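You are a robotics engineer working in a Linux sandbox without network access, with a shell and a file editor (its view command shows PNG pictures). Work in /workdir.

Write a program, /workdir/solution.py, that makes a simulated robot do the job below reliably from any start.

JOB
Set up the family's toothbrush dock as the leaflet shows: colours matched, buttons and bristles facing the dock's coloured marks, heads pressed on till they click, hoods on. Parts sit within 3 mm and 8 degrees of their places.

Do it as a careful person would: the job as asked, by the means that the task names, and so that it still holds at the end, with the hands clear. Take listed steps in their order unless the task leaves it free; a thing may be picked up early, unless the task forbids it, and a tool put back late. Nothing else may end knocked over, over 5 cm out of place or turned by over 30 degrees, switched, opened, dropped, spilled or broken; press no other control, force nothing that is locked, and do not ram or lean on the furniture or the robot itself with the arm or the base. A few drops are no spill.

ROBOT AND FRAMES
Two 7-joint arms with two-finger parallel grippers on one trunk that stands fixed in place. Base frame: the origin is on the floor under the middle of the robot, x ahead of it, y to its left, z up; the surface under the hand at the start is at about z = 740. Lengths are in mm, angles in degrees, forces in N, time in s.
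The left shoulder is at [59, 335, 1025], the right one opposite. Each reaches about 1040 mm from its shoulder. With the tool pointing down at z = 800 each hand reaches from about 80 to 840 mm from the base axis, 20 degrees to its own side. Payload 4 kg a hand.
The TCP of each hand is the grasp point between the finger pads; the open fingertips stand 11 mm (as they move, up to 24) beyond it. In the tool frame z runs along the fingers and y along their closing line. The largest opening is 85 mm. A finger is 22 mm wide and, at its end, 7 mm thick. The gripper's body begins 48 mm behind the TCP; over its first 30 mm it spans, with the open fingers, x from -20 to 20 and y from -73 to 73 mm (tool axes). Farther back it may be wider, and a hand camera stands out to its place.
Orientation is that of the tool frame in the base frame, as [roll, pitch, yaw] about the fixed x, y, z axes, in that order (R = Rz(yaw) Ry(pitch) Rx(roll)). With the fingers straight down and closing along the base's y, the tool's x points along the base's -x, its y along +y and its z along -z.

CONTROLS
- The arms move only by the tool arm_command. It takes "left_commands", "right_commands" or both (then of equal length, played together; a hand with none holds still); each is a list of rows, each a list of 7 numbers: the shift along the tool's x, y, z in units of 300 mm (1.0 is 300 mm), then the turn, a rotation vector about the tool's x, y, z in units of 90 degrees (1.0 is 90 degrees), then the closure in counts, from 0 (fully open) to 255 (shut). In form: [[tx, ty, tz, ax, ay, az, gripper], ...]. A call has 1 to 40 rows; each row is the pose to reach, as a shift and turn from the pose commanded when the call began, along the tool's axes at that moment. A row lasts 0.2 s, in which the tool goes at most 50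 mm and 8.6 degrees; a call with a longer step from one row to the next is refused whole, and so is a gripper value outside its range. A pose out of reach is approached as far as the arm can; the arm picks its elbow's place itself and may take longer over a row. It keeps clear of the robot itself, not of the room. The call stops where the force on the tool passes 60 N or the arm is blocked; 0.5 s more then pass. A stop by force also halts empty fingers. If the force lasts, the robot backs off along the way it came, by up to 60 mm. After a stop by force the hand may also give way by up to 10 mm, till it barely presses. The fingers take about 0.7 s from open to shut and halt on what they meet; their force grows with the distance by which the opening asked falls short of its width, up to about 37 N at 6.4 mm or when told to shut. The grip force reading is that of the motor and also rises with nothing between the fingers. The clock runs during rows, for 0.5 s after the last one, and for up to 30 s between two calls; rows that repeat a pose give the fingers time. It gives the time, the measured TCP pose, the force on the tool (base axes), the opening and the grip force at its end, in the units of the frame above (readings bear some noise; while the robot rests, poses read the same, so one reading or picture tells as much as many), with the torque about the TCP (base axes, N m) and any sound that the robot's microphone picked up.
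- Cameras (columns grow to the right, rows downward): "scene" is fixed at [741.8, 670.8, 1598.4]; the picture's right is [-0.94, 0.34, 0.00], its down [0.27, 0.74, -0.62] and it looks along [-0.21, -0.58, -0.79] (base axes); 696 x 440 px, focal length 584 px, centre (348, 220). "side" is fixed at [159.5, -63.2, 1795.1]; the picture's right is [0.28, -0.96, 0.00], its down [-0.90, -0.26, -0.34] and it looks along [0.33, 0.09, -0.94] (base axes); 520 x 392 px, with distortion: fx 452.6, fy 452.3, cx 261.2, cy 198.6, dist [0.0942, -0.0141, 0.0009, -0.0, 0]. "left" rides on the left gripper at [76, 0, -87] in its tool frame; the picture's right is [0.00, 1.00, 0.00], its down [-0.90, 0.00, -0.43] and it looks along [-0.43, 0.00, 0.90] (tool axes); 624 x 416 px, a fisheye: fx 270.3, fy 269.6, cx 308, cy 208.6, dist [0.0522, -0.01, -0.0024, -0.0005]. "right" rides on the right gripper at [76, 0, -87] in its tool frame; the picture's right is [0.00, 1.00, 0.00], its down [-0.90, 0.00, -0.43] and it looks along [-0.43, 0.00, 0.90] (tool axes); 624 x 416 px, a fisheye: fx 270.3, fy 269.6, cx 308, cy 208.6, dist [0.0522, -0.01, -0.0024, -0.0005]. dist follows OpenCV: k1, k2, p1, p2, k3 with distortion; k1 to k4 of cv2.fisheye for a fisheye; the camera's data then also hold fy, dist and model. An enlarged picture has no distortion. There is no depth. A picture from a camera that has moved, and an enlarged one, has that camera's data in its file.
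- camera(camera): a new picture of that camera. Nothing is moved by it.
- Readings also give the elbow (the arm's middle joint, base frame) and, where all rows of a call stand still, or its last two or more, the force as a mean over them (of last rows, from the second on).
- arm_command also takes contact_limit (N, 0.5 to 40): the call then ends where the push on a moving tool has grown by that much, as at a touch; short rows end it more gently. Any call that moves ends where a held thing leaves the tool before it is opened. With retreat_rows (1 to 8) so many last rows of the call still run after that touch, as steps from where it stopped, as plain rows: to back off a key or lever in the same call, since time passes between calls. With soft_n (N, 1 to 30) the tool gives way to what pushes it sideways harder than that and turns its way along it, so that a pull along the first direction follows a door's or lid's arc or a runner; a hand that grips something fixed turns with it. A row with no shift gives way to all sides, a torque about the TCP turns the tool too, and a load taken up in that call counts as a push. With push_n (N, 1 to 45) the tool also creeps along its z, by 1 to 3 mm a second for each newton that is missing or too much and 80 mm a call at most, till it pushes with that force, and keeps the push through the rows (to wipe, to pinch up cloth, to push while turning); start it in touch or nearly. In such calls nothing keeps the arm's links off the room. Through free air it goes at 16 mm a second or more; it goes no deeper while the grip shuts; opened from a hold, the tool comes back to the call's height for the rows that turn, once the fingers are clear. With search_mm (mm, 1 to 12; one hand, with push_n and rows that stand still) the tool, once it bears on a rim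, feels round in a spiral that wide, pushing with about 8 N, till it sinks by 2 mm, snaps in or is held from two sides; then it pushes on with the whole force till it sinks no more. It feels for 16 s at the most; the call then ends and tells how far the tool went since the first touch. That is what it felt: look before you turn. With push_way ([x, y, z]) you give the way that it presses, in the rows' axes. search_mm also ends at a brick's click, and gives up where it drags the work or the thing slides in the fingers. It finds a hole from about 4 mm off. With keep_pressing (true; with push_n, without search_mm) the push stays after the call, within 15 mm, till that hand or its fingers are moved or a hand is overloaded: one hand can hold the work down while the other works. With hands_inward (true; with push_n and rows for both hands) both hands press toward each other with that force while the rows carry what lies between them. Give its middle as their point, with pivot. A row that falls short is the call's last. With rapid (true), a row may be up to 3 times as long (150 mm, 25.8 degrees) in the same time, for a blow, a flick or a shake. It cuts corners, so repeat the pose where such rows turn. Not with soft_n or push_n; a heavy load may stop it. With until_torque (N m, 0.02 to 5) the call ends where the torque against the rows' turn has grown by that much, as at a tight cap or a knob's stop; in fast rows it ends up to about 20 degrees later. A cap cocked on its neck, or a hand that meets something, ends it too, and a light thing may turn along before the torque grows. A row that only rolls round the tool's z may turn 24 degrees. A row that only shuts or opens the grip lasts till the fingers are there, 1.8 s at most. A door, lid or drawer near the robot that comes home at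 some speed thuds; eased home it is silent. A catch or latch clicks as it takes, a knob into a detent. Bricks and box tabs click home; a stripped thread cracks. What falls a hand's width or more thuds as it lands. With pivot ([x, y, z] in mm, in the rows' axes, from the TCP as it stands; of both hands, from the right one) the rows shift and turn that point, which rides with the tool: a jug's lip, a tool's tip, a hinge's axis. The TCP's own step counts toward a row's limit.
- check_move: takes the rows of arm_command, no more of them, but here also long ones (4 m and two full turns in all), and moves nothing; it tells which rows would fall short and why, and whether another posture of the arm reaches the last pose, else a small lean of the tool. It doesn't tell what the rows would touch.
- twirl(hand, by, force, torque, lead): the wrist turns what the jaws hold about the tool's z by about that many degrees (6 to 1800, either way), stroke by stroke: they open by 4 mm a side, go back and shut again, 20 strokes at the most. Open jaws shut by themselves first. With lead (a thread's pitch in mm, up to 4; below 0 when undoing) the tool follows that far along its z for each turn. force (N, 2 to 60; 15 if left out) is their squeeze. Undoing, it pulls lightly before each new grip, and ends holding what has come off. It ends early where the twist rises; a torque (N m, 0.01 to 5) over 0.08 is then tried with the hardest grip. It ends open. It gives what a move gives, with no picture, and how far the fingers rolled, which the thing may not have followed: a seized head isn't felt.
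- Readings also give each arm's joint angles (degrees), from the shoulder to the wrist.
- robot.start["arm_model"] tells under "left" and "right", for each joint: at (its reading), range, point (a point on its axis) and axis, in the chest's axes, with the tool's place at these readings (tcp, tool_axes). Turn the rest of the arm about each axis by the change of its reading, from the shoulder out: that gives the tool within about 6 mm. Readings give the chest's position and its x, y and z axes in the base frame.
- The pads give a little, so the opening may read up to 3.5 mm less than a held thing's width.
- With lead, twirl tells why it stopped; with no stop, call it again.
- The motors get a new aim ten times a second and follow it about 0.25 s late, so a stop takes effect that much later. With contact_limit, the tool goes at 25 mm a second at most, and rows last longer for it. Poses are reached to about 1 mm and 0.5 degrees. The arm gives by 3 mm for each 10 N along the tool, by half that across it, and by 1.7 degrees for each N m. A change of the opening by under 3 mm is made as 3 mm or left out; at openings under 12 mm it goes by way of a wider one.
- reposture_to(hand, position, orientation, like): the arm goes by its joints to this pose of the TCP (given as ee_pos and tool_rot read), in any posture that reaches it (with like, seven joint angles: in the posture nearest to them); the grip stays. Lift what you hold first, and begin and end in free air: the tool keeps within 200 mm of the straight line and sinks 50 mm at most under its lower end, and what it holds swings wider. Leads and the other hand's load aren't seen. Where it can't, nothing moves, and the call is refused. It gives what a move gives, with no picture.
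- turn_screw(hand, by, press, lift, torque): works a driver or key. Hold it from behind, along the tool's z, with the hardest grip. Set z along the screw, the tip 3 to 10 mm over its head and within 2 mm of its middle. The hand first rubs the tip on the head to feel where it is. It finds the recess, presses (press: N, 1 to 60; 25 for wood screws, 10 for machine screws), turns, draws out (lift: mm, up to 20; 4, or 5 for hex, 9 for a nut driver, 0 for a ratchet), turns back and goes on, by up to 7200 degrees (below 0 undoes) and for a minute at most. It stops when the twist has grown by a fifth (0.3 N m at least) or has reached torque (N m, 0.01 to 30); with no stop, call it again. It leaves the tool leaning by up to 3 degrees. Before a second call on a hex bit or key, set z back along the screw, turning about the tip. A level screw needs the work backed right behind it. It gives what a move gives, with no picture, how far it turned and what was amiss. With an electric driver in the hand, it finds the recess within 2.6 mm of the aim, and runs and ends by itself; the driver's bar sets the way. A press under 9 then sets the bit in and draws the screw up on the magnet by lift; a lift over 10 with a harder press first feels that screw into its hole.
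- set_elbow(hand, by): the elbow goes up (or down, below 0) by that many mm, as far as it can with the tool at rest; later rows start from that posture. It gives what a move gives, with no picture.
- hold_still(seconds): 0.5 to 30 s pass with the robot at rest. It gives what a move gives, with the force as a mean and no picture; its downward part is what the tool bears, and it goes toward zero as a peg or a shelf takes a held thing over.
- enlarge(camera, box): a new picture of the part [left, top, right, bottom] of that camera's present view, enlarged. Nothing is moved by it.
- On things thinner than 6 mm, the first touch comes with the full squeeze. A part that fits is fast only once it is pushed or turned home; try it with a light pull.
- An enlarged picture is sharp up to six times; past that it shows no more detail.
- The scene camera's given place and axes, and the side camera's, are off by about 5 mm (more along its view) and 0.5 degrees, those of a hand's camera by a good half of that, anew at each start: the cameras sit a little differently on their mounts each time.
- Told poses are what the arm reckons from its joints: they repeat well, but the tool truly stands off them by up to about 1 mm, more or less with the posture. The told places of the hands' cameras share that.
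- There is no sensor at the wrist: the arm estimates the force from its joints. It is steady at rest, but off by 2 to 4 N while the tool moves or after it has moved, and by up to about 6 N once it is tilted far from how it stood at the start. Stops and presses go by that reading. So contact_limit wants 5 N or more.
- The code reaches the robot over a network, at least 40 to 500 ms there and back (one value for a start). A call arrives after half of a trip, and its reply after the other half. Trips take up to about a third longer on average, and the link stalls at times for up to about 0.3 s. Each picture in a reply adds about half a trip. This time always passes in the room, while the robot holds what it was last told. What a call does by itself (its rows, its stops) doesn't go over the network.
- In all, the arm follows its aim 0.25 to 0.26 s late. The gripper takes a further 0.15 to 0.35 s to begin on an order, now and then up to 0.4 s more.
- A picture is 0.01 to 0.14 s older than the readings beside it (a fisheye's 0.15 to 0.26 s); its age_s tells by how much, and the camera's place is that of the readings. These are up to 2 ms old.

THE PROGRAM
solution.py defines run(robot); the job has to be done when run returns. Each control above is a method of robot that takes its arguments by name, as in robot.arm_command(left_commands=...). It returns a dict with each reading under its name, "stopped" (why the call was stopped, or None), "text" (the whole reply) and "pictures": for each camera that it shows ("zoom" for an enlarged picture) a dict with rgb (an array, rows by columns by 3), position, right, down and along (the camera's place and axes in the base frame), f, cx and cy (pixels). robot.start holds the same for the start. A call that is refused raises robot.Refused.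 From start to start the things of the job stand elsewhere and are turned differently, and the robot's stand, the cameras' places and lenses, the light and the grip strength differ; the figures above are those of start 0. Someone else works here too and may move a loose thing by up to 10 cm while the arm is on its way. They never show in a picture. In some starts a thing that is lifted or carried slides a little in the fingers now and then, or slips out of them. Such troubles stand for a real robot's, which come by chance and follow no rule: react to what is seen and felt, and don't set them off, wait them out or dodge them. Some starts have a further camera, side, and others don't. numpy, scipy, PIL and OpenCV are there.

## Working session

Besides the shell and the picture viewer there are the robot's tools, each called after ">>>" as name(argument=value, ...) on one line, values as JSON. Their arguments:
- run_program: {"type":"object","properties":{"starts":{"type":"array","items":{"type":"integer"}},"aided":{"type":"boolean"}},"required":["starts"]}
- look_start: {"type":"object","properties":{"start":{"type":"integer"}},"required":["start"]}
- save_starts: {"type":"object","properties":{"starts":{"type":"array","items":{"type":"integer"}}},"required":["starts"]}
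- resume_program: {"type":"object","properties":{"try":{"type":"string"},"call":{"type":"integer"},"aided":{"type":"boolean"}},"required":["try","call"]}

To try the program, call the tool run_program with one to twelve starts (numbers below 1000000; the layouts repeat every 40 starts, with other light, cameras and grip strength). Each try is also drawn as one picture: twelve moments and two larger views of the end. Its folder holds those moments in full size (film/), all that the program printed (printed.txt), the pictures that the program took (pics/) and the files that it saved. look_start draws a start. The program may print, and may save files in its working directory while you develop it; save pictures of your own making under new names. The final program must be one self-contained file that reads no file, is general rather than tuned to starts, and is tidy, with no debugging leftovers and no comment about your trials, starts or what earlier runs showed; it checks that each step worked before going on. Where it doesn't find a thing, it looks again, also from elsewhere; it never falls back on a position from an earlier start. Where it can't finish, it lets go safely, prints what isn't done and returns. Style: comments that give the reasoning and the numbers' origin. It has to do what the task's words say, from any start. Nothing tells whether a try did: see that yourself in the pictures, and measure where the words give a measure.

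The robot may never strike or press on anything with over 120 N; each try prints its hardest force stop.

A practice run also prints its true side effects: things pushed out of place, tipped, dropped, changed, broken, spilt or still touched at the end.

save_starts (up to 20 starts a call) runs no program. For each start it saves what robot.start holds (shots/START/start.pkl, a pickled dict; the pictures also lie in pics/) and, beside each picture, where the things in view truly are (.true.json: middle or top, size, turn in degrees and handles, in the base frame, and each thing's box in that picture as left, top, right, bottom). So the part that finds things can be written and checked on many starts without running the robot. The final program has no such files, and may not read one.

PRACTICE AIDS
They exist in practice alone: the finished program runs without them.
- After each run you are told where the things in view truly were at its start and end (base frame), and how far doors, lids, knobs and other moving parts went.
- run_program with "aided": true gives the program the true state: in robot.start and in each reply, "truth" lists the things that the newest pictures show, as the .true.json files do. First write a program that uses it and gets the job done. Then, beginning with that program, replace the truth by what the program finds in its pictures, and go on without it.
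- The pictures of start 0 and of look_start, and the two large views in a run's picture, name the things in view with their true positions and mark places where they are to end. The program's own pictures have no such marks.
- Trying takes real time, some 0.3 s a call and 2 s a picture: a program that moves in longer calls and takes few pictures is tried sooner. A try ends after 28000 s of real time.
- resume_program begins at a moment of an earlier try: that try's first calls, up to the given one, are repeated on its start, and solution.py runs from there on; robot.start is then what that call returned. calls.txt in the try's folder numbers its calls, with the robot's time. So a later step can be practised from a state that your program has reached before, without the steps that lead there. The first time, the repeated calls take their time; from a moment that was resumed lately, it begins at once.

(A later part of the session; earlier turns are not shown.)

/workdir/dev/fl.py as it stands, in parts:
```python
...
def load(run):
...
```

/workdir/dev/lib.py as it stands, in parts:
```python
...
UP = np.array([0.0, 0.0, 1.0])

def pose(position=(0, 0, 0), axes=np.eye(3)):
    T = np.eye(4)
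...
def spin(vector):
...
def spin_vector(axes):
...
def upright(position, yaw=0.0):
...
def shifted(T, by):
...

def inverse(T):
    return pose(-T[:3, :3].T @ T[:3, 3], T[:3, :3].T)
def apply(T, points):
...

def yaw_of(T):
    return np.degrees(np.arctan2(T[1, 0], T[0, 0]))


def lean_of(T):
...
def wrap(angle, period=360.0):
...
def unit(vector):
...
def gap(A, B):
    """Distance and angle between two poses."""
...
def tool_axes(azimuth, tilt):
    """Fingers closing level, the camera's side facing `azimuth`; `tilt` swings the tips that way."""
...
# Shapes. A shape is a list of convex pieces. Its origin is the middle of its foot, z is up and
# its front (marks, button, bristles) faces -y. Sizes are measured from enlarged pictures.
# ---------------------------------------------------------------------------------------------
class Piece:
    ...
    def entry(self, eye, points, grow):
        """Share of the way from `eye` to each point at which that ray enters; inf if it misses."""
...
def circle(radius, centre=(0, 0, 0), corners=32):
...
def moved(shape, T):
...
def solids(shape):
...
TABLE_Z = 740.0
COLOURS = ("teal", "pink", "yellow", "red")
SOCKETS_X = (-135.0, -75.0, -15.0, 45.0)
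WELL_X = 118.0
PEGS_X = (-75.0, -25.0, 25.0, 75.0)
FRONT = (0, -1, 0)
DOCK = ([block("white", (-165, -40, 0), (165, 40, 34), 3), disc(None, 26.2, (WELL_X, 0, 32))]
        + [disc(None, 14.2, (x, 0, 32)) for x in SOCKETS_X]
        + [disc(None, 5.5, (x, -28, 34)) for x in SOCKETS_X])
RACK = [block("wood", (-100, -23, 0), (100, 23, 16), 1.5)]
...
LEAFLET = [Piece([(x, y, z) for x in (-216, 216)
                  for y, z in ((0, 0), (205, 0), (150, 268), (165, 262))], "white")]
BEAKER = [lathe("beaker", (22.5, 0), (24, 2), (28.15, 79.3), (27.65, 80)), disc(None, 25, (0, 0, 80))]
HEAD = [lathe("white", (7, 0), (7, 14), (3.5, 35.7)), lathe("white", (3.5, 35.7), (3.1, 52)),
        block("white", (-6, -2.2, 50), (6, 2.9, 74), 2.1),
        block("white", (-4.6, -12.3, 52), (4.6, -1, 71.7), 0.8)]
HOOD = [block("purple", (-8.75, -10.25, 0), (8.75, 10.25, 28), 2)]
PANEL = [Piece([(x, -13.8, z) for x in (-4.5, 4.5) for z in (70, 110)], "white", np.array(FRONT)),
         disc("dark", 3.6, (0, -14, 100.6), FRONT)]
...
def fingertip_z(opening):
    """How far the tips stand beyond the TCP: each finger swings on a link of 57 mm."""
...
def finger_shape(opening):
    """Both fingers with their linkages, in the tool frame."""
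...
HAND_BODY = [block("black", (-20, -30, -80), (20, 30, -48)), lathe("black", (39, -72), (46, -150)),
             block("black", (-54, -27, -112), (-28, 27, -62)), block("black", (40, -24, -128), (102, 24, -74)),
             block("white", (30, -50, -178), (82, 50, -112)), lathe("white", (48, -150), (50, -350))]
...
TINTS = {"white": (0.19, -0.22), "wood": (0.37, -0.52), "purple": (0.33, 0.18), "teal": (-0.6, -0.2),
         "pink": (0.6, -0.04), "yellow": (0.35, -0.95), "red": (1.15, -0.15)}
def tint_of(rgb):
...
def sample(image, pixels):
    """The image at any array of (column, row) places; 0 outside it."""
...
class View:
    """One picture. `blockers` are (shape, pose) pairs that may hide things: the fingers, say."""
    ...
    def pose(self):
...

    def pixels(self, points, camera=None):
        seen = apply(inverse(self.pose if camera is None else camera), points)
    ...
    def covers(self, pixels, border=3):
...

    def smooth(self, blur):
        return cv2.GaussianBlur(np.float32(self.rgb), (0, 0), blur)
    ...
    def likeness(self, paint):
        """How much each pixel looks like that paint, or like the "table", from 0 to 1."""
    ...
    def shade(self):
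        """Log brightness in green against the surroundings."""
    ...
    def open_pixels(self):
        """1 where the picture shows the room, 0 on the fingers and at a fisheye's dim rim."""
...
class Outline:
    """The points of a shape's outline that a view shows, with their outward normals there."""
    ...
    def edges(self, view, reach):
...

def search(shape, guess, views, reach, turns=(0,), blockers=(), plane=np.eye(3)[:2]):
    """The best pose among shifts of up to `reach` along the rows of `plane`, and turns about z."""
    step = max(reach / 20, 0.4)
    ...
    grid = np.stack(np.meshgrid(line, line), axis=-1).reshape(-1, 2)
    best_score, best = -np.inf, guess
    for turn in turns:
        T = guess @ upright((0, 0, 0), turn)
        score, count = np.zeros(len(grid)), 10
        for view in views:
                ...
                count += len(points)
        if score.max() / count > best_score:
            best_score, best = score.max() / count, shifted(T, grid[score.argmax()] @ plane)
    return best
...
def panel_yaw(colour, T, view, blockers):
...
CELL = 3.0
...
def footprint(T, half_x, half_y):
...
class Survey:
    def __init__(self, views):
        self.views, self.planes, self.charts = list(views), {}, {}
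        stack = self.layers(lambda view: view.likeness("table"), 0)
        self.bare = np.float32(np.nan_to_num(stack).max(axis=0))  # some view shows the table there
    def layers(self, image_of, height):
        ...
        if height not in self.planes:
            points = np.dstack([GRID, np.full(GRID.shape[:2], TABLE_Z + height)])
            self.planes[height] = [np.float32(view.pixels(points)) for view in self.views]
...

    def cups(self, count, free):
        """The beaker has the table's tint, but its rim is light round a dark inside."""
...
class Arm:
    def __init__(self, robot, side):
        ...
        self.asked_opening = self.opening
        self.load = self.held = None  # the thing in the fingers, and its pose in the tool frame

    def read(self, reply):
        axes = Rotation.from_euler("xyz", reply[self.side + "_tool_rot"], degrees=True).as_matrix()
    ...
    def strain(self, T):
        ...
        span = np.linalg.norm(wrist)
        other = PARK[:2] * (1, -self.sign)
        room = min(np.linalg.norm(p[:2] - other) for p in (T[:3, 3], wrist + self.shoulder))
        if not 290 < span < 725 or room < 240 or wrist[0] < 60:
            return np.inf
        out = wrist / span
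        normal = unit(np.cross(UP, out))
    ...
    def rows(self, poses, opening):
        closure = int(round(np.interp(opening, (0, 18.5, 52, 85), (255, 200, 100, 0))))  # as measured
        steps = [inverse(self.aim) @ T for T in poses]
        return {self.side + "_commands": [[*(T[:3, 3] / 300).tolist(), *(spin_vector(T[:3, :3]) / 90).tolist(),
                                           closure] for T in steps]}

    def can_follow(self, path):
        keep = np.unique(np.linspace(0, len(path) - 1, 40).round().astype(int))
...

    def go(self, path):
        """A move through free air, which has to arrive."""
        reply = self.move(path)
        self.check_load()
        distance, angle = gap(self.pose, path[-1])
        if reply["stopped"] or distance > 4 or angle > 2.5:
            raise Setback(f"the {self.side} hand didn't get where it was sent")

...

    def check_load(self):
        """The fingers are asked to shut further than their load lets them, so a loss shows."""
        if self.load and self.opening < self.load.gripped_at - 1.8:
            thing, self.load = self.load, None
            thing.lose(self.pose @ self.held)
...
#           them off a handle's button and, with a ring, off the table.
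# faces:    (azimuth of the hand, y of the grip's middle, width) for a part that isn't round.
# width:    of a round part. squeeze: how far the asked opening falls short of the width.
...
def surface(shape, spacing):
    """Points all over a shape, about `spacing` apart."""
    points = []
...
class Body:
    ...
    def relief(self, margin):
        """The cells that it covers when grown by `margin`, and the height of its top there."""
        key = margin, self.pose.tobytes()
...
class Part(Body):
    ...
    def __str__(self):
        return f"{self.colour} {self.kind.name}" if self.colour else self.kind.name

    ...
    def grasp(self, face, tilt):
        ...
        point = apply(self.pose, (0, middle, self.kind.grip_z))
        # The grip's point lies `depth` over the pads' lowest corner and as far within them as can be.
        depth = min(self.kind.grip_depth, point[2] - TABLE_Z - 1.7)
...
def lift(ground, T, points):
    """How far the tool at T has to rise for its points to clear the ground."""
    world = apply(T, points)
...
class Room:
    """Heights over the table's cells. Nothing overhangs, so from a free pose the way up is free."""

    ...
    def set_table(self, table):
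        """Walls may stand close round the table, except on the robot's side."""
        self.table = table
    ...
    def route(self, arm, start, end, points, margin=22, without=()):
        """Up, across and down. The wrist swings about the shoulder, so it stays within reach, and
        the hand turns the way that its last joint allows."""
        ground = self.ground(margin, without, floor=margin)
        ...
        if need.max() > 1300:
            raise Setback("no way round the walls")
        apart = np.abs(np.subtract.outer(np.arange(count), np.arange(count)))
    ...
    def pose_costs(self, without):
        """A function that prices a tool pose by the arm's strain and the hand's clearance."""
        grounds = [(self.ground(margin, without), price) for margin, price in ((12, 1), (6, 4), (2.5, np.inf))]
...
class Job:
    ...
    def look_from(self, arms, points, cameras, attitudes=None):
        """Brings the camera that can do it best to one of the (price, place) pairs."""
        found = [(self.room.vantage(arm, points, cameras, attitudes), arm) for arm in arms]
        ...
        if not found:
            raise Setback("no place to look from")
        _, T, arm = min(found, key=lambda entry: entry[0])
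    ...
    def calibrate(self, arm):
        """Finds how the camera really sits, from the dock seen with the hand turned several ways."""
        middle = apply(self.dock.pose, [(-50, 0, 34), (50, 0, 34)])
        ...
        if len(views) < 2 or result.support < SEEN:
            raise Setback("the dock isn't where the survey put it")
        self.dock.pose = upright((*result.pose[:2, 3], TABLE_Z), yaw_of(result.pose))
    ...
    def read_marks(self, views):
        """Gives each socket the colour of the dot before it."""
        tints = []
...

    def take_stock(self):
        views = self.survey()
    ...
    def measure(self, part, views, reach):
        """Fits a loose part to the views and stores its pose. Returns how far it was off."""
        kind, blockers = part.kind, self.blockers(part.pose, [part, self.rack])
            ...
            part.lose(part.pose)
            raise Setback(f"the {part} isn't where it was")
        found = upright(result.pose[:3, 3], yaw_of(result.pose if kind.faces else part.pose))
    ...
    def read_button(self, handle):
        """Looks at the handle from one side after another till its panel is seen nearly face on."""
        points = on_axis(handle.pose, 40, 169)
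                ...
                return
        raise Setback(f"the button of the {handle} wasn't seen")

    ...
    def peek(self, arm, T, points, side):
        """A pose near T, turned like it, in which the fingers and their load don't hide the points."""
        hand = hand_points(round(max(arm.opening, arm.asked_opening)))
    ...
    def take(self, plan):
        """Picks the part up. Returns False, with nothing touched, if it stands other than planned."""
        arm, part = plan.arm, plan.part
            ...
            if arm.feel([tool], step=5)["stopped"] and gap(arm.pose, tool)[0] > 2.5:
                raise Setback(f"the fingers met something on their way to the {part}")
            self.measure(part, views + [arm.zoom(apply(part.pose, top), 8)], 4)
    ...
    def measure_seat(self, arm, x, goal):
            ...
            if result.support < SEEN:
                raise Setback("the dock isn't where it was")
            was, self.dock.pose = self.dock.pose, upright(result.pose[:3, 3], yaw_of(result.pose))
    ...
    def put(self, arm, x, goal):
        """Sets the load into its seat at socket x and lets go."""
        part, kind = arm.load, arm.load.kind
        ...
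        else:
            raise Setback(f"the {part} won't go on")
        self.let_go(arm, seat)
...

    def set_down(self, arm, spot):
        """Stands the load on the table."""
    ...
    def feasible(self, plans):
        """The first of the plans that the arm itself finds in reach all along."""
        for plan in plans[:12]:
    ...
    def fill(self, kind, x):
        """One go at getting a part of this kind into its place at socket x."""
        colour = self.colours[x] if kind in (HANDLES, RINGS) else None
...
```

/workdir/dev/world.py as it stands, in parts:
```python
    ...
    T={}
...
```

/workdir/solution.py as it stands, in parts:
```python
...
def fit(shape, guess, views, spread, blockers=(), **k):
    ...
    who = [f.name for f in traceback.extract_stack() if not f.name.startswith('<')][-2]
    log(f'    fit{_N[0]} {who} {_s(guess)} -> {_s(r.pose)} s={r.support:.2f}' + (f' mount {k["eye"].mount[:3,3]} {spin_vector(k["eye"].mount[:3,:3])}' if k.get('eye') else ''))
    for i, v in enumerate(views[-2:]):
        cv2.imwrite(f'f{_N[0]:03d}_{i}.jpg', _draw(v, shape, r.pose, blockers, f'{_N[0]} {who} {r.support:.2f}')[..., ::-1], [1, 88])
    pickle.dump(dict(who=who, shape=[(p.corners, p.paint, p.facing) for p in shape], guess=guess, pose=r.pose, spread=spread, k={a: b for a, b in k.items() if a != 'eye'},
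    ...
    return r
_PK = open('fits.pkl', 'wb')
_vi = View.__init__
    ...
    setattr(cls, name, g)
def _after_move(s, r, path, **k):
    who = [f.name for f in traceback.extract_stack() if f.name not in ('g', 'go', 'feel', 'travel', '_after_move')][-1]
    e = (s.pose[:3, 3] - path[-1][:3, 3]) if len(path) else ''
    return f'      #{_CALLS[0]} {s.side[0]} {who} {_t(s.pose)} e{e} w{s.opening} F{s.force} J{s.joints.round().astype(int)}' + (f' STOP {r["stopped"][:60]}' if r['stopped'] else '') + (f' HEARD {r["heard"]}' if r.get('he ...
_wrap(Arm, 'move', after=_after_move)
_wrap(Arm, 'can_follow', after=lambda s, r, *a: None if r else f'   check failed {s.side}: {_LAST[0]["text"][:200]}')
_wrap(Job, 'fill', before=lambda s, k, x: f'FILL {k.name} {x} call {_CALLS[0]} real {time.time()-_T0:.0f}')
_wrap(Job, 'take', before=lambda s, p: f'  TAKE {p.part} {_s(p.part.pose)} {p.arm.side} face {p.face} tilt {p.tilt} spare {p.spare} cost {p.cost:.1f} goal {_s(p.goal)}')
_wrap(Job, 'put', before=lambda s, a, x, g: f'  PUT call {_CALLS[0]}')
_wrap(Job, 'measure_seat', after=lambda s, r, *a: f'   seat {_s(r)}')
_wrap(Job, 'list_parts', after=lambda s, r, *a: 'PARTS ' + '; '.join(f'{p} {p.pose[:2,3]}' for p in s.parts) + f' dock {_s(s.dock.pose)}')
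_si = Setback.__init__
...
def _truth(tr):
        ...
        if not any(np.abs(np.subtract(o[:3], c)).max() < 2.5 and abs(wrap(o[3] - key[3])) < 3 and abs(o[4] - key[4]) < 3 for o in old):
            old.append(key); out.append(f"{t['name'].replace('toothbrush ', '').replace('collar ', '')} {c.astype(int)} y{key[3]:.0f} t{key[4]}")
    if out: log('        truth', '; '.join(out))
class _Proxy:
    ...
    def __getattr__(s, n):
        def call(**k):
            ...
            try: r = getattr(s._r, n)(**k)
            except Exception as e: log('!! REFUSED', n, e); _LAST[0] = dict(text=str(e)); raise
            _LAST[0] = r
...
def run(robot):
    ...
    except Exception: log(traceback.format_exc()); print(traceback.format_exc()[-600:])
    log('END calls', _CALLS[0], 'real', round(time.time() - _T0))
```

```bash
cd /workdir && tail -32 runs/013_start0/log.txt | cut -c1-190 | sed 's/np.float64//g' | head -18; tail -4 runs/013_start0/calls.txt | cut -c1-600; echo; sed -n '/^FILL handle/,/Traceback/p' runs/013_start1/log.txt | cut -c1-190 | sed 's/np.float64//g' | head -50; tail -3 runs/013_start1/calls.txt | cut -c1-400
```

```text
         ~~~~^^^^^^^^^^^^^^^
  File "solution.py", line 1442, in run
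    Job(robot).work()
    ~~~~~~~~~~~~~~~^^
  File "solution.py", line 1436, in work
    self.fill(kind, x)
    ~~~~~~~~~^^^^^^^^^
  File "solution.py", line 1481, in g
    r = f(self, *a, **k)
  File "solution.py", line 1417, in fill
    self.put(plan.arm, x, plan.goal)
    ~~~~~~~~^^^^^^^^^^^^^^^^^^^^^^^^
  File "solution.py", line 1481, in g
    r = f(self, *a, **k)
  File "solution.py", line 1340, in put
    seat = self.measure_seat(arm, x, goal)
  File "solution.py", line 1481, in g
    r = f(self, *a, **k)
181 453.6 s enlarge
182 456.0 s arm_command
183 457.7 s arm_command
184 459.5 s arm_command

FILL handle 45.0 call 66 real 109
      #67 r look_from (358.2 163.1 989.2 az -31 t 43) e[26.44 -9.61 -4.5 ] w65.5 F[0.8 0.6 0.6] J[  69   50  -24   58   56   99 -124]
!! SETBACK the right hand didn't get where it was sent call 67
Traceback (most recent call last):
65 143.1 s arm_command
66 144.7 s arm_command
67 151.0 s arm_command
```

```bash
cd /workdir && awk '/^FILL collar ring -75/,/Traceback/' runs/013_start0/log.txt | cut -c1-190 | sed 's/np.float64//g'; echo; awk '/^FILL beaker/,/Traceback/' runs/013_start1/log.txt | cut -c1-190 | sed 's/np.float64//g' | grep -v "fit\|truth"; cat runs/013_start0/printed.txt | head -5
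```

```text
FILL collar ring -75.0 call 174 real 307
  TAKE pink collar ring (431.0 396.0 740.0 yaw 0.0 lean 0.0) left face ((105.0), 0, 17.2) tilt 10 spare 16 cost 0.2 goal (569.3 130.1 889.3 yaw -90.1 lean 0.0)
      #177 l take (431.9 392.2 813.0 az 105 t 10) e[-0.14 -0.04  0.15] w32.8 F[0.8 1.2 0. ] J[ 19  34  29 117 -10  35 -90]
    fit45 measure (431.0 398.8 740.0 yaw 0.0 lean 0.0) -> (430.6 399.2 741.2 yaw -1.7 lean 0.0) s=1.00
      #179 l take (431.4 394.9 793.9 az 105 t 10) e[-0.18 -0.58 -0.23] w32.8 F[-1.9  0.6  1.8] J[ 18  36  28 118 -12  32 -89]
      #180 l take (431.1 394.9 769.4 az 105 t 10) e[-0.48 -0.58  0.27] w32.8 F[1.5 1.2 2.2] J[ 16  39  26 119 -13  28 -88]
    fit46 measure (430.6 399.2 741.2 yaw 0.0 lean 0.0) -> (430.6 399.3 741.4 yaw -1.6 lean 0.0) s=0.98
      #182 l grip (431.5 394.8 769.7 az 105 t 10) e w17.2 F[1.5 1.  2.5] J[ 16  39  26 119 -13  28 -88]
        truth pink ring [431 399 778] y122 t0
      #183 l take (431.6 395.0 803.4 az 105 t 10) e[ 0.09 -0.11  0.07] w17.2 F[ 0.9 -0.1  0.9] J[ 19  35  29 118 -11  33 -90]
  PUT call 183
        truth pink ring [449 418 744] y-112 t2
      #184 l measure_seat (462.4 363.8 853.1 az 89 t 10) e[ -83.05  219.38 -105.05] w12.3 F[1.  0.7 0.7] J[ 22  30  28 112  -5  41 -84] STOP stopped in row 5 (left hand): the held thing left
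!! SETBACK the pink collar ring slipped out of the fingers call 184
Traceback (most recent call last):

FILL beaker 118.0 call 39 real 76
   check failed right: right hand would fall short: row 13, 14, 15, 16, 17 (row 13: joint 6, 7 at its end (1 is at the shoulder); short by 1.0 mm and 39.0 degrees; another posture of the arm
   check failed right: right hand would fall short: row 13, 14, 15, 16, 17 (row 13: joint 6, 7 at its end (1 is at the shoulder); short by 1.0 mm and 39.0 degrees; another posture of the arm
   check failed right: right hand would fall short: row 13, 14, 15, 16, 17 (row 13: joint 6, 7 at its end (1 is at the shoulder); short by 1.0 mm and 39.0 degrees; another posture of the arm
   check failed right: right hand would fall short: row 13, 14, 15, 16, 17, 18, 19, 20, 21, 22, 23, 24, 25, 26, 27, 28, 29 (row 13: joint 6, 7 at its end (1 is at the shoulder); short by 1.0
   check failed right: right hand would fall short: row 13, 14, 15, 16, 17, 18, 19, 20, 21, 22, 23, 24, 25, 26, 27, 28, 29 (row 13: joint 6, 7 at its end (1 is at the shoulder); short by 1.0
   check failed right: right hand would fall short: row 13, 14, 15, 16, 17, 18, 19, 20, 21, 22, 23, 24, 25, 26, 27, 28, 29 (row 13: joint 6, 7 at its end (1 is at the shoulder); short by 1.0
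   check failed right: right hand would fall short: row 13, 14, 15, 16, 17, 18, 19, 20, 21, 22, 23, 24, 25, 26, 27, 28, 29 (row 13: joint 6, 7 at its end (1 is at the shoulder); short by 1.0
   check failed right: right hand would fall short: row 21, 22, 23, 24 (row 21: joint 7 at its end (1 is at the shoulder); short by 10.0 mm and 107.0 degrees; another posture of the arm reac
   check failed right: right hand would fall short: row 22, 23, 24, 25 (row 22: joint 7 at its end (1 is at the shoulder); short by 6.0 mm and 100.0 degrees; another posture of the arm reach
   check failed right: right hand would fall short: row 22, 23, 24, 25, 26, 27 (row 22: joint 7 at its end (1 is at the shoulder); short by 7.0 mm and 103.0 degrees; another posture of the a
   check failed right: right hand would fall short: row 22, 23, 24, 25, 26, 27, 28, 29 (row 22: joint 7 at its end (1 is at the shoulder); short by 7.0 mm and 104.0 degrees; another posture 
  TAKE beaker (464.0 -501.0 740.0 yaw 0.0 lean 0.0) right face ((270.0), 0, 55.5) tilt 20 spare 16 cost 0.0 goal (652.8 -141.5 762.0 yaw 36.6 lean 0.0)
      #52 r take (463.6 -497.7 869.1 az -90 t 20) e[-0.4  -0.21 -0.61] w71.3 F[0.3 1.1 0.2] J[ 29  38  57 112 -20  40 -56]
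      #54 r take (464.7 -498.1 850.7 az -90 t 20) e[-0.02  0.92 -0.19] w71.3 F[-0.2  0.4  0.8] J[ 28  40  55 112 -22  37 -55]
      #55 r take (465.0 -498.7 824.8 az -90 t 20) e[ 0.28  0.32 -0.4 ] w71.3 F[-0.1  0.6  0.1] J[ 26  43  52 113 -24  33 -54]
      #57 r grip (464.9 -498.8 825.0 az -90 t 20) e w55.3 F[-0.4  0.6  0.2] J[ 26  42  52 113 -24  33 -54]
      #58 r take (464.8 -499.2 842.2 az -90 t 20) e[-0.05 -0.2   0.23] w55.3 F[ 0.6  0.5 -0.7] J[ 27  41  54 113 -22  36 -55]
  PUT call 58
      #59 r measure_seat (650.7 -138.4 885.2 az -54 t 20) e[ 0.1   0.14 -0.21] w55.3 F[ 0.1  0.  -0.7] J[ 49  54  47  68 -20  64 -64]
   seat (652.6 -141.5 762.6 yaw 36.6 lean 0.0)
      #62 r put (649.9 -138.5 873.1 az -53 t 19) e[-0.45  0.23  0.  ] w55.3 F[-1.   1.  -0.9] J[ 48  54  46  69 -20  62 -63]
      #63 r put (650.2 -138.6 865.7 az -53 t 19) e[-0.15  0.13  0.6 ] w55.3 F[-0.2  1.1 -0.4] J[ 48  54  46  70 -20  61 -63]
      #64 r put (650.9 -138.9 847.4 az -53 t 18) e[ 0.55 -0.17  2.3 ] w55.3 F[-0.6  0.2  4. ] J[ 48  56  45  70 -21  59 -63]
      #65 r grip (650.9 -138.8 847.4 az -53 t 18) e w65.5 F[0.5 0.7 0.5] J[ 48  56  45  70 -21  59 -63]
      #66 r let_go (650.6 -138.7 873.2 az -53 t 18) e[-0.07  0.09 -1.24] w65.5 F[-0.5  0.8 -0.2] J[ 48  54  46  69 -20  62 -63]
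FILL handle 45.0 call 66 real 109
      #67 r look_from (358.2 163.1 989.2 az -31 t 43) e[26.44 -9.61 -4.5 ] w65.5 F[0.8 0.6 0.6] J[  69   50  -24   58   56   99 -124]
!! SETBACK the right hand didn't get where it was sent call 67
Traceback (most recent call last):
  File "solution.py", line 1085, in travel
    arm.go(self.route(arm, end, margin=margin, without=without))
    ~~~~~~^^^^^^^^^^^^^^^^^^^^^^^^^^^^^^^^^^^^^^^^^^^^^^^^^^^^^^
```

```bash
cd /workdir && python3 - <<'E'
import re
def sub(p, a, b, n=1):
    s=open(p).read(); assert s.count(a)>=1, (p,a); open(p,'w').write(s.replace(a,b) if n==0 else s.replace(a,b,n))
H='dev/src/00_head.py'
sub(H,'''def inverse(T):''','''def turned(T, angles, pivot=None, axis=UP):
    """T turned by each of the angles about an axis through `pivot`, or through its origin."""
    pivot = T[:3, 3] if pivot is None else pivot
    return [pose(pivot, spin(angle * axis)) @ shifted(T, -pivot) for angle in angles]


def inverse(T):''')
sub(H,'''def yaw_of(T):
    return np.degrees(np.arctan2(T[1, 0], T[0, 0]))
''','''def bearing_of(vector):
    return np.degrees(np.arctan2(vector[1], vector[0]))


def yaw_of(T):
    return bearing_of(T[:, 0])
''')
V='dev/src/20_vision.py'
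sub(V,'''def search(shape, guess, views, reach, turns=(0,), blockers=(), plane=np.eye(3)[:2]):
    """The best pose among shifts of up to `reach` along the rows of `plane`, and turns about z."""''','''def search(shape, guesses, views, reach, blockers=(), plane=np.eye(3)[:2]):
    """The best of the guessed poses, each shifted by up to `reach` along the rows of `plane`."""''')
sub(V,'''    best_score, best = -np.inf, guess
    for turn in turns:
        T = guess @ upright((0, 0, 0), turn)
''','''    best_score, best = -np.inf, None
    for T in guesses:
''')
sub(V,'''        if score.max() / count > best_score:
''','''        score -= 1e-6 * np.abs(grid).sum(axis=1)  # where nothing shows, the guess stands
        if score.max() / count > best_score:
''')
sub(V,'''    def smooth(self, blur):''','''    def paint_at(self, paint, points, blockers):
        """How much of that paint shows at the points; None if over half of them are out of sight."""
        pixels = self.pixels(points)
        seen = (sample(self.open_pixels(), pixels) > 0.99) & ~self.hidden(points, blockers)
        return sample(self.likeness(paint), pixels[seen]).mean() if seen.mean() > 0.5 else None

    def smooth(self, blur):''')
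S='dev/src/30_survey.py'
sub(S,'''    def __init__(self, views):
        self.views, self.planes, self.charts = list(views), {}, {}
''','''    def __init__(self, views, floor=TABLE_Z):
        """`floor` is the height that the planes count from, for all cells or for each."""
        self.views, self.planes, self.charts = list(views), {}, {}
        self.floor = np.broadcast_to(floor, GRID.shape[:2])
''')
sub(S,"points = np.dstack([GRID, np.full(GRID.shape[:2], TABLE_Z + height)])","points = np.dstack([GRID, self.floor + height])")
sub(S,'''    def cups(self, count, free):''','''    def patches(self, paint, height, length, width, count, free):
        """Things that lie any way round: patches of the paint of about that length and width."""
        if paint in TINTS:
            chart = self.paint(paint, height)
        else:  # a thing with the table's tint shows by its lights and shades
            chart = self.median(lambda view: np.minimum(3 * np.abs(view.shade()), 1), height)
        scores = []
        for yaw in np.arange(0, 180, 15.0):
            x, y = stencil(length / 2 + 15, yaw)
            out = np.maximum(np.abs(x) - length / 2, np.abs(y) - width / 2)
            scores.append(mean_over(chart, out < 0) - 0.5 * mean_over(chart, (out > 5) & (out < 12)))
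        return peaks(np.max(scores, axis=0) * free, count, 0.6 * length + 10, 0.12)

    def cups(self, count, free):''')
A='dev/src/40_arm.py'
sub(A,'''        self.load = self.held = None  # the thing in the fingers, and its pose in the tool frame
''','''        self.load = self.held = None  # the thing in the fingers, and its pose in the tool frame
        self.shunned = []  # poses that proved out of reach or otherwise bad
''')
sub(A,'''        other = PARK[:2] * (1, -self.sign)
        room = min(np.linalg.norm(p[:2] - other) for p in (T[:3, 3], wrist + self.shoulder))
        if not 290 < span < 725 or room < 240 or wrist[0] < 60:
            return np.inf
''','''        other_arm = np.linspace(self.shoulder[:2], PARK[:2] * (1, self.sign), 4) * (1, -1)  # when parked
        room = min(np.linalg.norm(p[:2] - other_arm, axis=1).min() for p in (T[:3, 3], wrist + self.shoulder))
        if not 290 < span < 725 or room < 240 or wrist[0] < 60:
            return np.inf
        if any(np.abs(T[:3, 3] - S[:3, 3]).max() < 20 and gap(T, S)[1] < 12 for S in self.shunned):
            return np.inf
''')
sub(A,'''        steps = [inverse(self.aim) @ T for T in poses]
        return {self.side + "_commands": [[*(T[:3, 3] / 300).tolist(), *(spin_vector(T[:3, :3]) / 90).tolist(),
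                                           closure] for T in steps]}
''','''        rows, turn = [], np.zeros(3)
        for T in poses:
            step = inverse(self.aim) @ T
            short = spin_vector(step[:3, :3])
            # Past a half turn the same rotation vector has to go on growing, not flip over.
            turn = min(short, short - 360 * unit(short), key=lambda v, last=turn: np.linalg.norm(v - last))
            rows.append([*(step[:3, 3] / 300).tolist(), *(turn / 90).tolist(), closure])
        return {self.side + "_commands": rows}
''')
sub(A,'''    def go(self, path):
        """A move through free air, which has to arrive."""
        reply = self.move(path)
        self.check_load()
        distance, angle = gap(self.pose, path[-1])
        if reply["stopped"] or distance > 4 or angle > 2.5:
            raise Setback''','''    def go(self, path, step=45.0):
        """A move through free air, which has to arrive."""
        reply = self.move(path, step)
        self.check_load()
        distance, angle = gap(self.pose, path[-1])
        if reply["stopped"] or distance > 4 or angle > 2.5:
            self.shunned.append(path[-1])
            raise Setback''')
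sub(A,'''    def check_load(self):
        """The fingers are asked to shut further than their load lets them, so a loss shows."""
        if self.load and self.opening < self.load.gripped_at - 1.8:
''','''    def raise_elbow(self):
        """The elbow drifts aside from move to move, and then the wrist's joints run out sooner."""
        if abs(self.joints[2]) > 25:
            with contextlib.suppress(self.robot.Refused):
                self.read(self.robot.set_elbow(hand=self.side, by=200))
                self.commanded = self.reading

    def check_load(self):
        """The fingers are asked to shut further than their load lets them, so a loss shows."""
        if self.load and self.opening < self.load.gripped_at - 2.5:
''')
E
cat > dev/src/50_plan.py <<'E'
# ---------------------------------------------------------------------------------------------
# The things, the room they make up, and planning in it
# ---------------------------------------------------------------------------------------------

# grip_z:   height of the grip on the part; the pads reach at most `grip_depth` lower. That keeps
#           them off a handle's button and, with a ring, off the table.
# faces:    (azimuth of the hand, y of the grip's middle, width) for a part that isn't round.
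# width:    of a round part. squeeze: how far the asked opening falls short of the width.
# period:   the turn about its axis after which it fits the same; 0 if any turn does.
# seat:     its foot when in place, from the socket's middle at table height.
# entry:    how far above its seat it first meets what takes it.
# rests:    the ways other than upright in which it can lie, as the direction that is then down.
# patch:    length and width of the patch of paint that it shows when it lies.
Kind = collections.namedtuple(
    "Kind", "name height grip_z grip_depth faces width squeeze period seat entry rests patch")
BEAKERS = Kind("beaker", 80, 75, 13, None, 55.5, 4, 0, (0, 0, 22), 12, ((1, 0, -0.054), (0, 0, 1)), (65, 50))
HANDLES = Kind("handle", 169, 117, 11, None, 26.5, 9, 360, (0, 0, 9), 25, ((1, 0, 0),), (124, 26))
RINGS = Kind("collar ring", 8, 6, 4.3, None, 17.2, 5, 0, (0, 0, 148.8), 29, ((1, 0, 0),), (15, 12))
HEADS = Kind("head", 74, 63, 9, ((90, 0.3, 12), (270, 0.3, 12), (0, -4.7, 15.2), (180, -4.7, 15.2)),
             None, 9, 360, (0, 0, 158), 20,
             ((0, 1, 0.07), (0, -1, -0.1), (1, -0.15, 0.015), (-1, -0.15, 0.015)), (74, 10))
HOODS = Kind("hood", 28, 17, 10, ((90, 0, 17.5), (270, 0, 17.5), (0, 0, 20.5), (180, 0, 20.5)),
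             None, 4.5, 180, (0, -4.8, 207), 25, ((1, 0, 0), (0, 1, 0), (0, 0, 1)), (24, 19))
STEPS = (BEAKERS, HANDLES, RINGS, HEADS, HOODS)
TILTS = (-38, -30, -15, 0, 10, 20, 30, 38, 46, 54, 62)  # beyond these the hand's body meets the table
AZIMUTHS = np.arange(0, 360, 15.0)


def shape_of(kind, colour):
    if kind in (HANDLES, RINGS):
        return (handle_shape if kind is HANDLES else ring_shape)(colour)
    return {BEAKERS: BEAKER, HEADS: HEAD, HOODS: HOOD}[kind]


def surface(shape, spacing):
    """Points all over a shape, about `spacing` apart."""
    points = []
    for piece in solids(shape):
        for corners in piece.corners[ConvexHull(piece.corners).simplices]:
            n = int(np.linalg.norm(corners - np.roll(corners, 1, axis=0), axis=1).max() / spacing) + 1
            mix = np.array([(i, j, n - i - j) for i in range(n + 1) for j in range(n + 1 - i)]) / n
            points.append(mix @ corners)
    points = np.vstack(points)
    return points[np.unique((points / (0.6 * spacing)).round(), axis=0, return_index=True)[1]]


@functools.lru_cache(None)
def hand_points(opening):
    fingers = finger_shape(opening)
    corners = [piece.corners for piece in fingers]
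    return np.vstack([*corners, surface(fingers[:4], 4), surface(fingers[4:], 7), surface(HAND_BODY, 11)])


class Body:
    """Something that stands in the room. When it is lost, its pose is where it was last seen."""

    def __init__(self, shape, T):
        self.shape, self.pose, self.lost, self.reliefs = shape, T, False, {}
        self.paint = shape[0].paint
        self.corners = np.vstack([piece.corners for piece in shape])

    @functools.cached_property
    def points(self):
        return surface(self.shape, 6)

    def relief(self, margin):
        """The cells that it covers when grown by `margin`, and the height of its top there."""
        if self.lost:  # it may have been moved by 100 mm
            return near(self.pose, 115 + margin), TABLE_Z + self.corners[:, 2].max() + margin
        key = margin, self.pose.tobytes()
        if key not in self.reliefs:
            corners = apply(self.pose, self.corners)[:, :2]
            cells = np.nonzero(((GRID > corners.min(0) - 2 * margin) & (GRID < corners.max(0) + 2 * margin)).all(-1))
            sky = self.pose[:3, 3] + 1e5 * UP
            floor = np.column_stack([GRID[cells], np.full(len(cells[0]), TABLE_Z)])
            back = inverse(self.pose)
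            share = np.min([piece.entry(apply(back, sky), apply(back, floor), margin)
                            for piece in solids(self.shape)], axis=0)
            self.reliefs[key] = cells, sky[2] + share * (TABLE_Z - sky[2])
        return self.reliefs[key]

    def bears(self, other):
        """Whether that thing stands over this one's footprint."""
        return (np.abs(apply(inverse(self.pose), other.pose[:3, 3])[:2]) < self.corners[:, :2].max(0)).all()


class Part(Body):
    def __init__(self, kind, colour, T):
        super().__init__(shape_of(kind, colour), T)
        self.kind, self.colour = kind, colour
        self.socket = None  # its x on the dock once it is in place
        self.yaw_known = kind is not HANDLES
        self.gripped_at = None

    def __str__(self):
        return f"{self.colour} {self.kind.name}" if self.colour else self.kind.name

    def lose(self, last_seen):
        self.lost, self.socket, self.pose = True, None, last_seen
        self.yaw_known = self.kind is not HANDLES

    @property
    def middle(self):
        return apply(self.pose, self.kind.height / 2 * UP)

    @property
    def standing(self):
        return lean_of(self.pose) < 30

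    @property
    def lying(self):
        return 30 <= lean_of(self.pose) < 150

    @property
    def heading(self):
        return bearing_of(self.pose[:, 2 if self.lying else 0])

    def rested(self, axes, place):
        """Its pose when it is turned like that and rests with its middle over `place`."""
        middle = axes[:, 2] * self.kind.height / 2
        return pose(place - (*middle[:2], (self.corners @ axes[2]).min()), axes)

    def faces(self):
        faces = self.kind.faces or [(azimuth, 0, self.kind.width) for azimuth in AZIMUTHS]
        if self.lying:  # the fingers close level and across its length
            _, middle, width = faces[0 if abs(self.pose[2, 0]) < 0.7 else 2]
            return [(0, middle, width), (180, middle, width)]
        return faces

    def grip_point(self, face):
        """Where it is gripped, in its own frame. Upside down, that is as far from its other end."""
        z = self.kind.grip_z if lean_of(self.pose) < 150 else self.kind.height - self.kind.grip_z
        return np.array([0, face[1], z])

    def grasp(self, face, tilt):
        """The tool pose that takes the part by this face."""
        point = apply(self.pose, self.grip_point(face))
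        # The grip's point lies `depth` over the pads' lowest corner and as far within them as can be.
        depth = min(self.kind.grip_depth, point[2] - apply(self.pose, self.corners)[:, 2].min() - 1.7)
        sine, cosine = np.sin(np.radians(abs(tilt))), np.cos(np.radians(tilt))
        from_side = min(11, 0.5 * depth / max(sine, 1e-6))
        from_tip = (depth - from_side * sine) / cosine
        on_pad = np.sign(tilt) * (from_side - 11), 0, fingertip_z(face[2]) - from_tip
        axes = tool_axes(self.heading + face[0], tilt)
        return pose(point - axes @ on_pad, axes)


def cells_of(points):
    cells = ((points[..., :2] - GRID[0, 0]) / CELL).round().astype(int)
    return tuple(np.clip(cells, 0, np.array(GRID.shape[:2]) - 1).T)


def lift(ground, T, points):
    """How far the tool at T has to rise for its points to clear the ground."""
    world = apply(T, points)
    return (ground[cells_of(world)] - world[:, 2]).max()


def upright_tilt(held):
    """The tilt of the tool at which a part that it holds like that stands upright."""
    return np.degrees(np.arctan2(held[0, 2], -held[2, 2]))


# A way to take a part: `spare` is how much wider than it the fingers open, `held` its pose in the
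# tool frame, and `goal` the pose that it is brought to.
Plan = collections.namedtuple("Plan", "cost arm part face tilt spare held goal")


def cheapest_first(plans):
    return sorted((plan for plan in plans if plan.cost < np.inf), key=lambda plan: plan.cost)


class Room:
    """Heights over the table's cells. Nothing overhangs, so from a free pose the way up is free."""

    def __init__(self):
        self.bodies = []
        self.table = np.ones(GRID.shape[:2], bool)
        self.walls = ~self.table
        self.uncharted = 270.0  # till the table has been surveyed, the leaflet's height counts all over

    def set_table(self, table):
        """Walls may stand close round the table, except on the robot's side."""
        self.table, self.uncharted = table, 0.0
        self.walls = ~ndimage.binary_dilation(table, iterations=int(45 / CELL))
        self.walls &= (GRID[..., 0] > 500) | (np.abs(GRID[..., 1]) > 600)

    def ground(self, margin, without=(), floor=0.8):
        chart = np.where(self.walls, 3000.0, TABLE_Z + floor + self.uncharted)
        for body in self.bodies:
            if body not in without:
                cells, top = body.relief(margin)
                chart[cells] = np.maximum(chart[cells], top)
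        return chart

    def route(self, arm, start, end, points, margin=22, without=(), low=False):
        """Up, across and down. The wrist swings about the shoulder, so it stays within reach, and
        the hand turns the way that its last joint allows. A `low` route climbs only near its end."""
        ground = self.ground(margin, without, floor=margin)
        ends = []
        for T in start, end:
            wrist, (azimuth, tilt) = arm.wrist(T), attitude(T)
            ends.append([bearing_of(wrist), np.hypot(*wrist[:2]), wrap(azimuth - bearing_of(wrist)), tilt, T[2, 3]])
        if gap(start, arm.pose)[0] < 5:
            ends[0][2] = wrap(ends[0][2] + arm.sign * arm.joints[6]) - arm.sign * arm.joints[6]
        change = np.abs(np.subtract(*ends))
        count = int(max(gap(start, end)[0] / 20, change[0] / 2.5, change[2:4].max() / 5)) + 2
        path = []
        for bearing, radius, roll, tilt, z in np.linspace(*ends, count):
            axes = tool_axes(bearing + roll, tilt)
            place = arm.shoulder + radius * spin([0, 0, bearing])[:, 0] + WRIST_TO_TCP * axes[:, 2]
            path.append(pose((*place[:2], min(z, start[2, 3]) if low else z), axes))
        need = np.array([T[2, 3] + max(lift(ground, T, points), 0) for T in path])
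        need[-1] = max(need[-1], end[2, 3])
        if need.max() > 1300:
            arm.shunned.append(end)
            raise Setback("no way round the walls")
        apart = np.abs(np.subtract.outer(np.arange(count), np.arange(count)))
        heights = (need - 20 * np.maximum(apart - 1, 0)).max(axis=1)  # an even ramp over each obstacle
        path = [shifted(T, (z - T[2, 3]) * UP) for T, z in zip(path, heights)]
        # Rows may be twice as long as these samples. A repeated pose keeps a corner from being cut.
        return path[:1] + path[:-1:2] + path[-1:] * 2 + [end]

    def pose_costs(self, without):
        """A function that prices a tool pose by the arm's strain and the hand's clearance."""
        grounds = [(self.ground(margin, without), price) for margin, price in ((12, 1), (6, 4), (2.5, np.inf))]
        memo = {}

        def cost(arm, T, opening, rise):
            key = arm.side, round(opening), T.round(2).tobytes()
            if key not in memo:
                total = 0.5 * (arm.strain(T) + arm.strain(shifted(T, rise * UP)))
                for ground, price in grounds:
                    if total == np.inf or lift(ground, T, hand_points(round(opening))) <= 0:
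                        break
                    total += price
                memo[key] = total
            return memo[key]

        return cost

    def picks(self, arms, part, cost=None):
        """Every way to take the part, as plans without a goal."""
        cost, found = cost or self.pose_costs([part]), []
        for arm, face, tilt in itertools.product(arms, part.faces(), TILTS):
            tool = part.grasp(face, tilt)
            # A tilt of 20 lets the camera look nearly down on the part and still see its foot.
            liking = ((tilt - (10 if part.kind is RINGS else 20)) / 25) ** 2 + (face[1] < -1)
            total, spare = min((cost(arm, tool, face[2] + spare, 70) + price, spare)
                               for spare, price in ((16, 0), (9, 1.5)))
            found.append(Plan(total + liking, arm, part, face, tilt, spare, inverse(tool) @ part.pose, None))
        return cheapest_first(found)

    @staticmethod
    def plans(picks, goal, period, cost):
        """The ways to go on from these picks to `goal`, turned by any multiple of `period`."""
        goals = turned(goal, np.arange(0, 360, period or 15.0))
        return cheapest_first(
            pick._replace(goal=T, cost=pick.cost + cost(pick.arm, T @ inverse(pick.held), pick.face[2] + 9,
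                                                        pick.part.kind.entry + 25))
            for pick in picks for T in goals)

    def free_spots(self, part, wishes=tuple(itertools.product((470, 600), (-200, 0, 200)))):
        """Places on the table with room all round, near the wished ones (those that both hands reach)."""
        free = self.table & (self.ground(2.5, [part]) < TABLE_Z + 2)
        room = np.minimum(ndimage.distance_transform_edt(free) * CELL, 90)
        return [T[:3, 3] for wish in wishes
                for T in peaks((room > 30) * (room + 200 - 0.2 * np.linalg.norm(GRID - wish, axis=-1)), 1, 0, 0)]

    def layings(self, picks, spots, leans=(0,)):
        """The ways to go on from these picks to a spot on the table, with the part at one of the leans."""
        found = []
        for part in {pick.part for pick in picks}:
            cost, ground = self.pose_costs([part]), self.ground(12, [part])
            for pick, lean in itertools.product((pick for pick in picks if pick.part is part), leans):
                tilt = wrap(upright_tilt(pick.held) + lean)
                for spot, azimuth in itertools.product(spots, AZIMUTHS) if -42 < tilt < 66 else ():
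                    goal = part.rested(tool_axes(azimuth, tilt) @ pick.held[:3, :3], spot)
                    # A small part that was turned over may leave the pads lower than itself; it is
                    # then let go that far above the table.
                    tool = goal @ inverse(pick.held)
                    drop = max(TABLE_Z + 1 - apply(tool, hand_points(round(pick.face[2]))[:32])[:, 2].min(), 0)
                    if drop < 13 and lift(ground, shifted(goal, UP), part.corners) <= 0:
                        price = pick.cost + drop / 5 + cost(pick.arm, shifted(tool, drop * UP), pick.face[2] + 9, 50)
                        found.append(pick._replace(cost=price, goal=shifted(goal, drop * UP)))
        return cheapest_first(found)

    def relays(self, arms, part, goal, without):
        """Ways to stand the part on the table so that a second grip gets it to `goal`."""
        stand_in, first = copy.copy(part), {}
        for plan in self.layings(self.picks(arms, part)[:40], self.free_spots(part)):
            turn = round(wrap(yaw_of(plan.goal), part.kind.period or 1) / 30)
            first.setdefault((*plan.goal[:2, 3].round(), turn), plan)
        there, home, found = self.pose_costs([part]), self.pose_costs([part, *without]), []
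        for plan in list(first.values())[:48]:
            stand_in.pose = plan.goal
            onward = self.plans(self.picks(arms, stand_in, there), goal, part.kind.period, home)
            found += [plan._replace(cost=plan.cost + then.cost) for then in onward[:1]]
        return cheapest_first(found)

    def rightings(self, arms, part):
        """Ways to stand a fallen part up, then ways to lay it so that it can be stood up."""
        picks = self.picks(arms, part)
        spots = self.free_spots(part, [part.middle[:2]]) + self.free_spots(part)
        # To be stood up it has to be taken from its top's side, so that should face the robot.
        layings = [plan._replace(cost=plan.cost + abs(wrap(bearing_of(-plan.goal[:, 2]))) / 20)
                   for plan in self.layings(picks[:12] if part.lying else picks, spots[1:], (-90, 90))]
        return self.layings(picks, spots), cheapest_first(layings)

    def vantages(self, arm, points, cameras, attitudes=None):
        """Free tool poses whose camera shows the points, as (price, pose), the best first.
        `cameras` are (price, place) pairs."""
        ground, hand = self.ground(22, floor=22), hand_points(85)
        found, now = [], attitude(arm.pose)[0]
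        for azimuth, tilt in attitudes or itertools.product(AZIMUTHS, (0, 15, 30, 45)):
            axes = tool_axes(azimuth, tilt)
            for price, camera in cameras:
                T = pose(camera - axes @ CAMERA[:3, 3], axes)
                seen = apply(inverse(T @ CAMERA), points)
                across, down = (seen[:, :2] / np.maximum(seen[:, 2:], 1)).T
                # The fingertips stand at 0.2 below the picture's middle.
                if np.abs(across).max() < 0.7 and down.min() > -0.7 and down.max() < 0.17:
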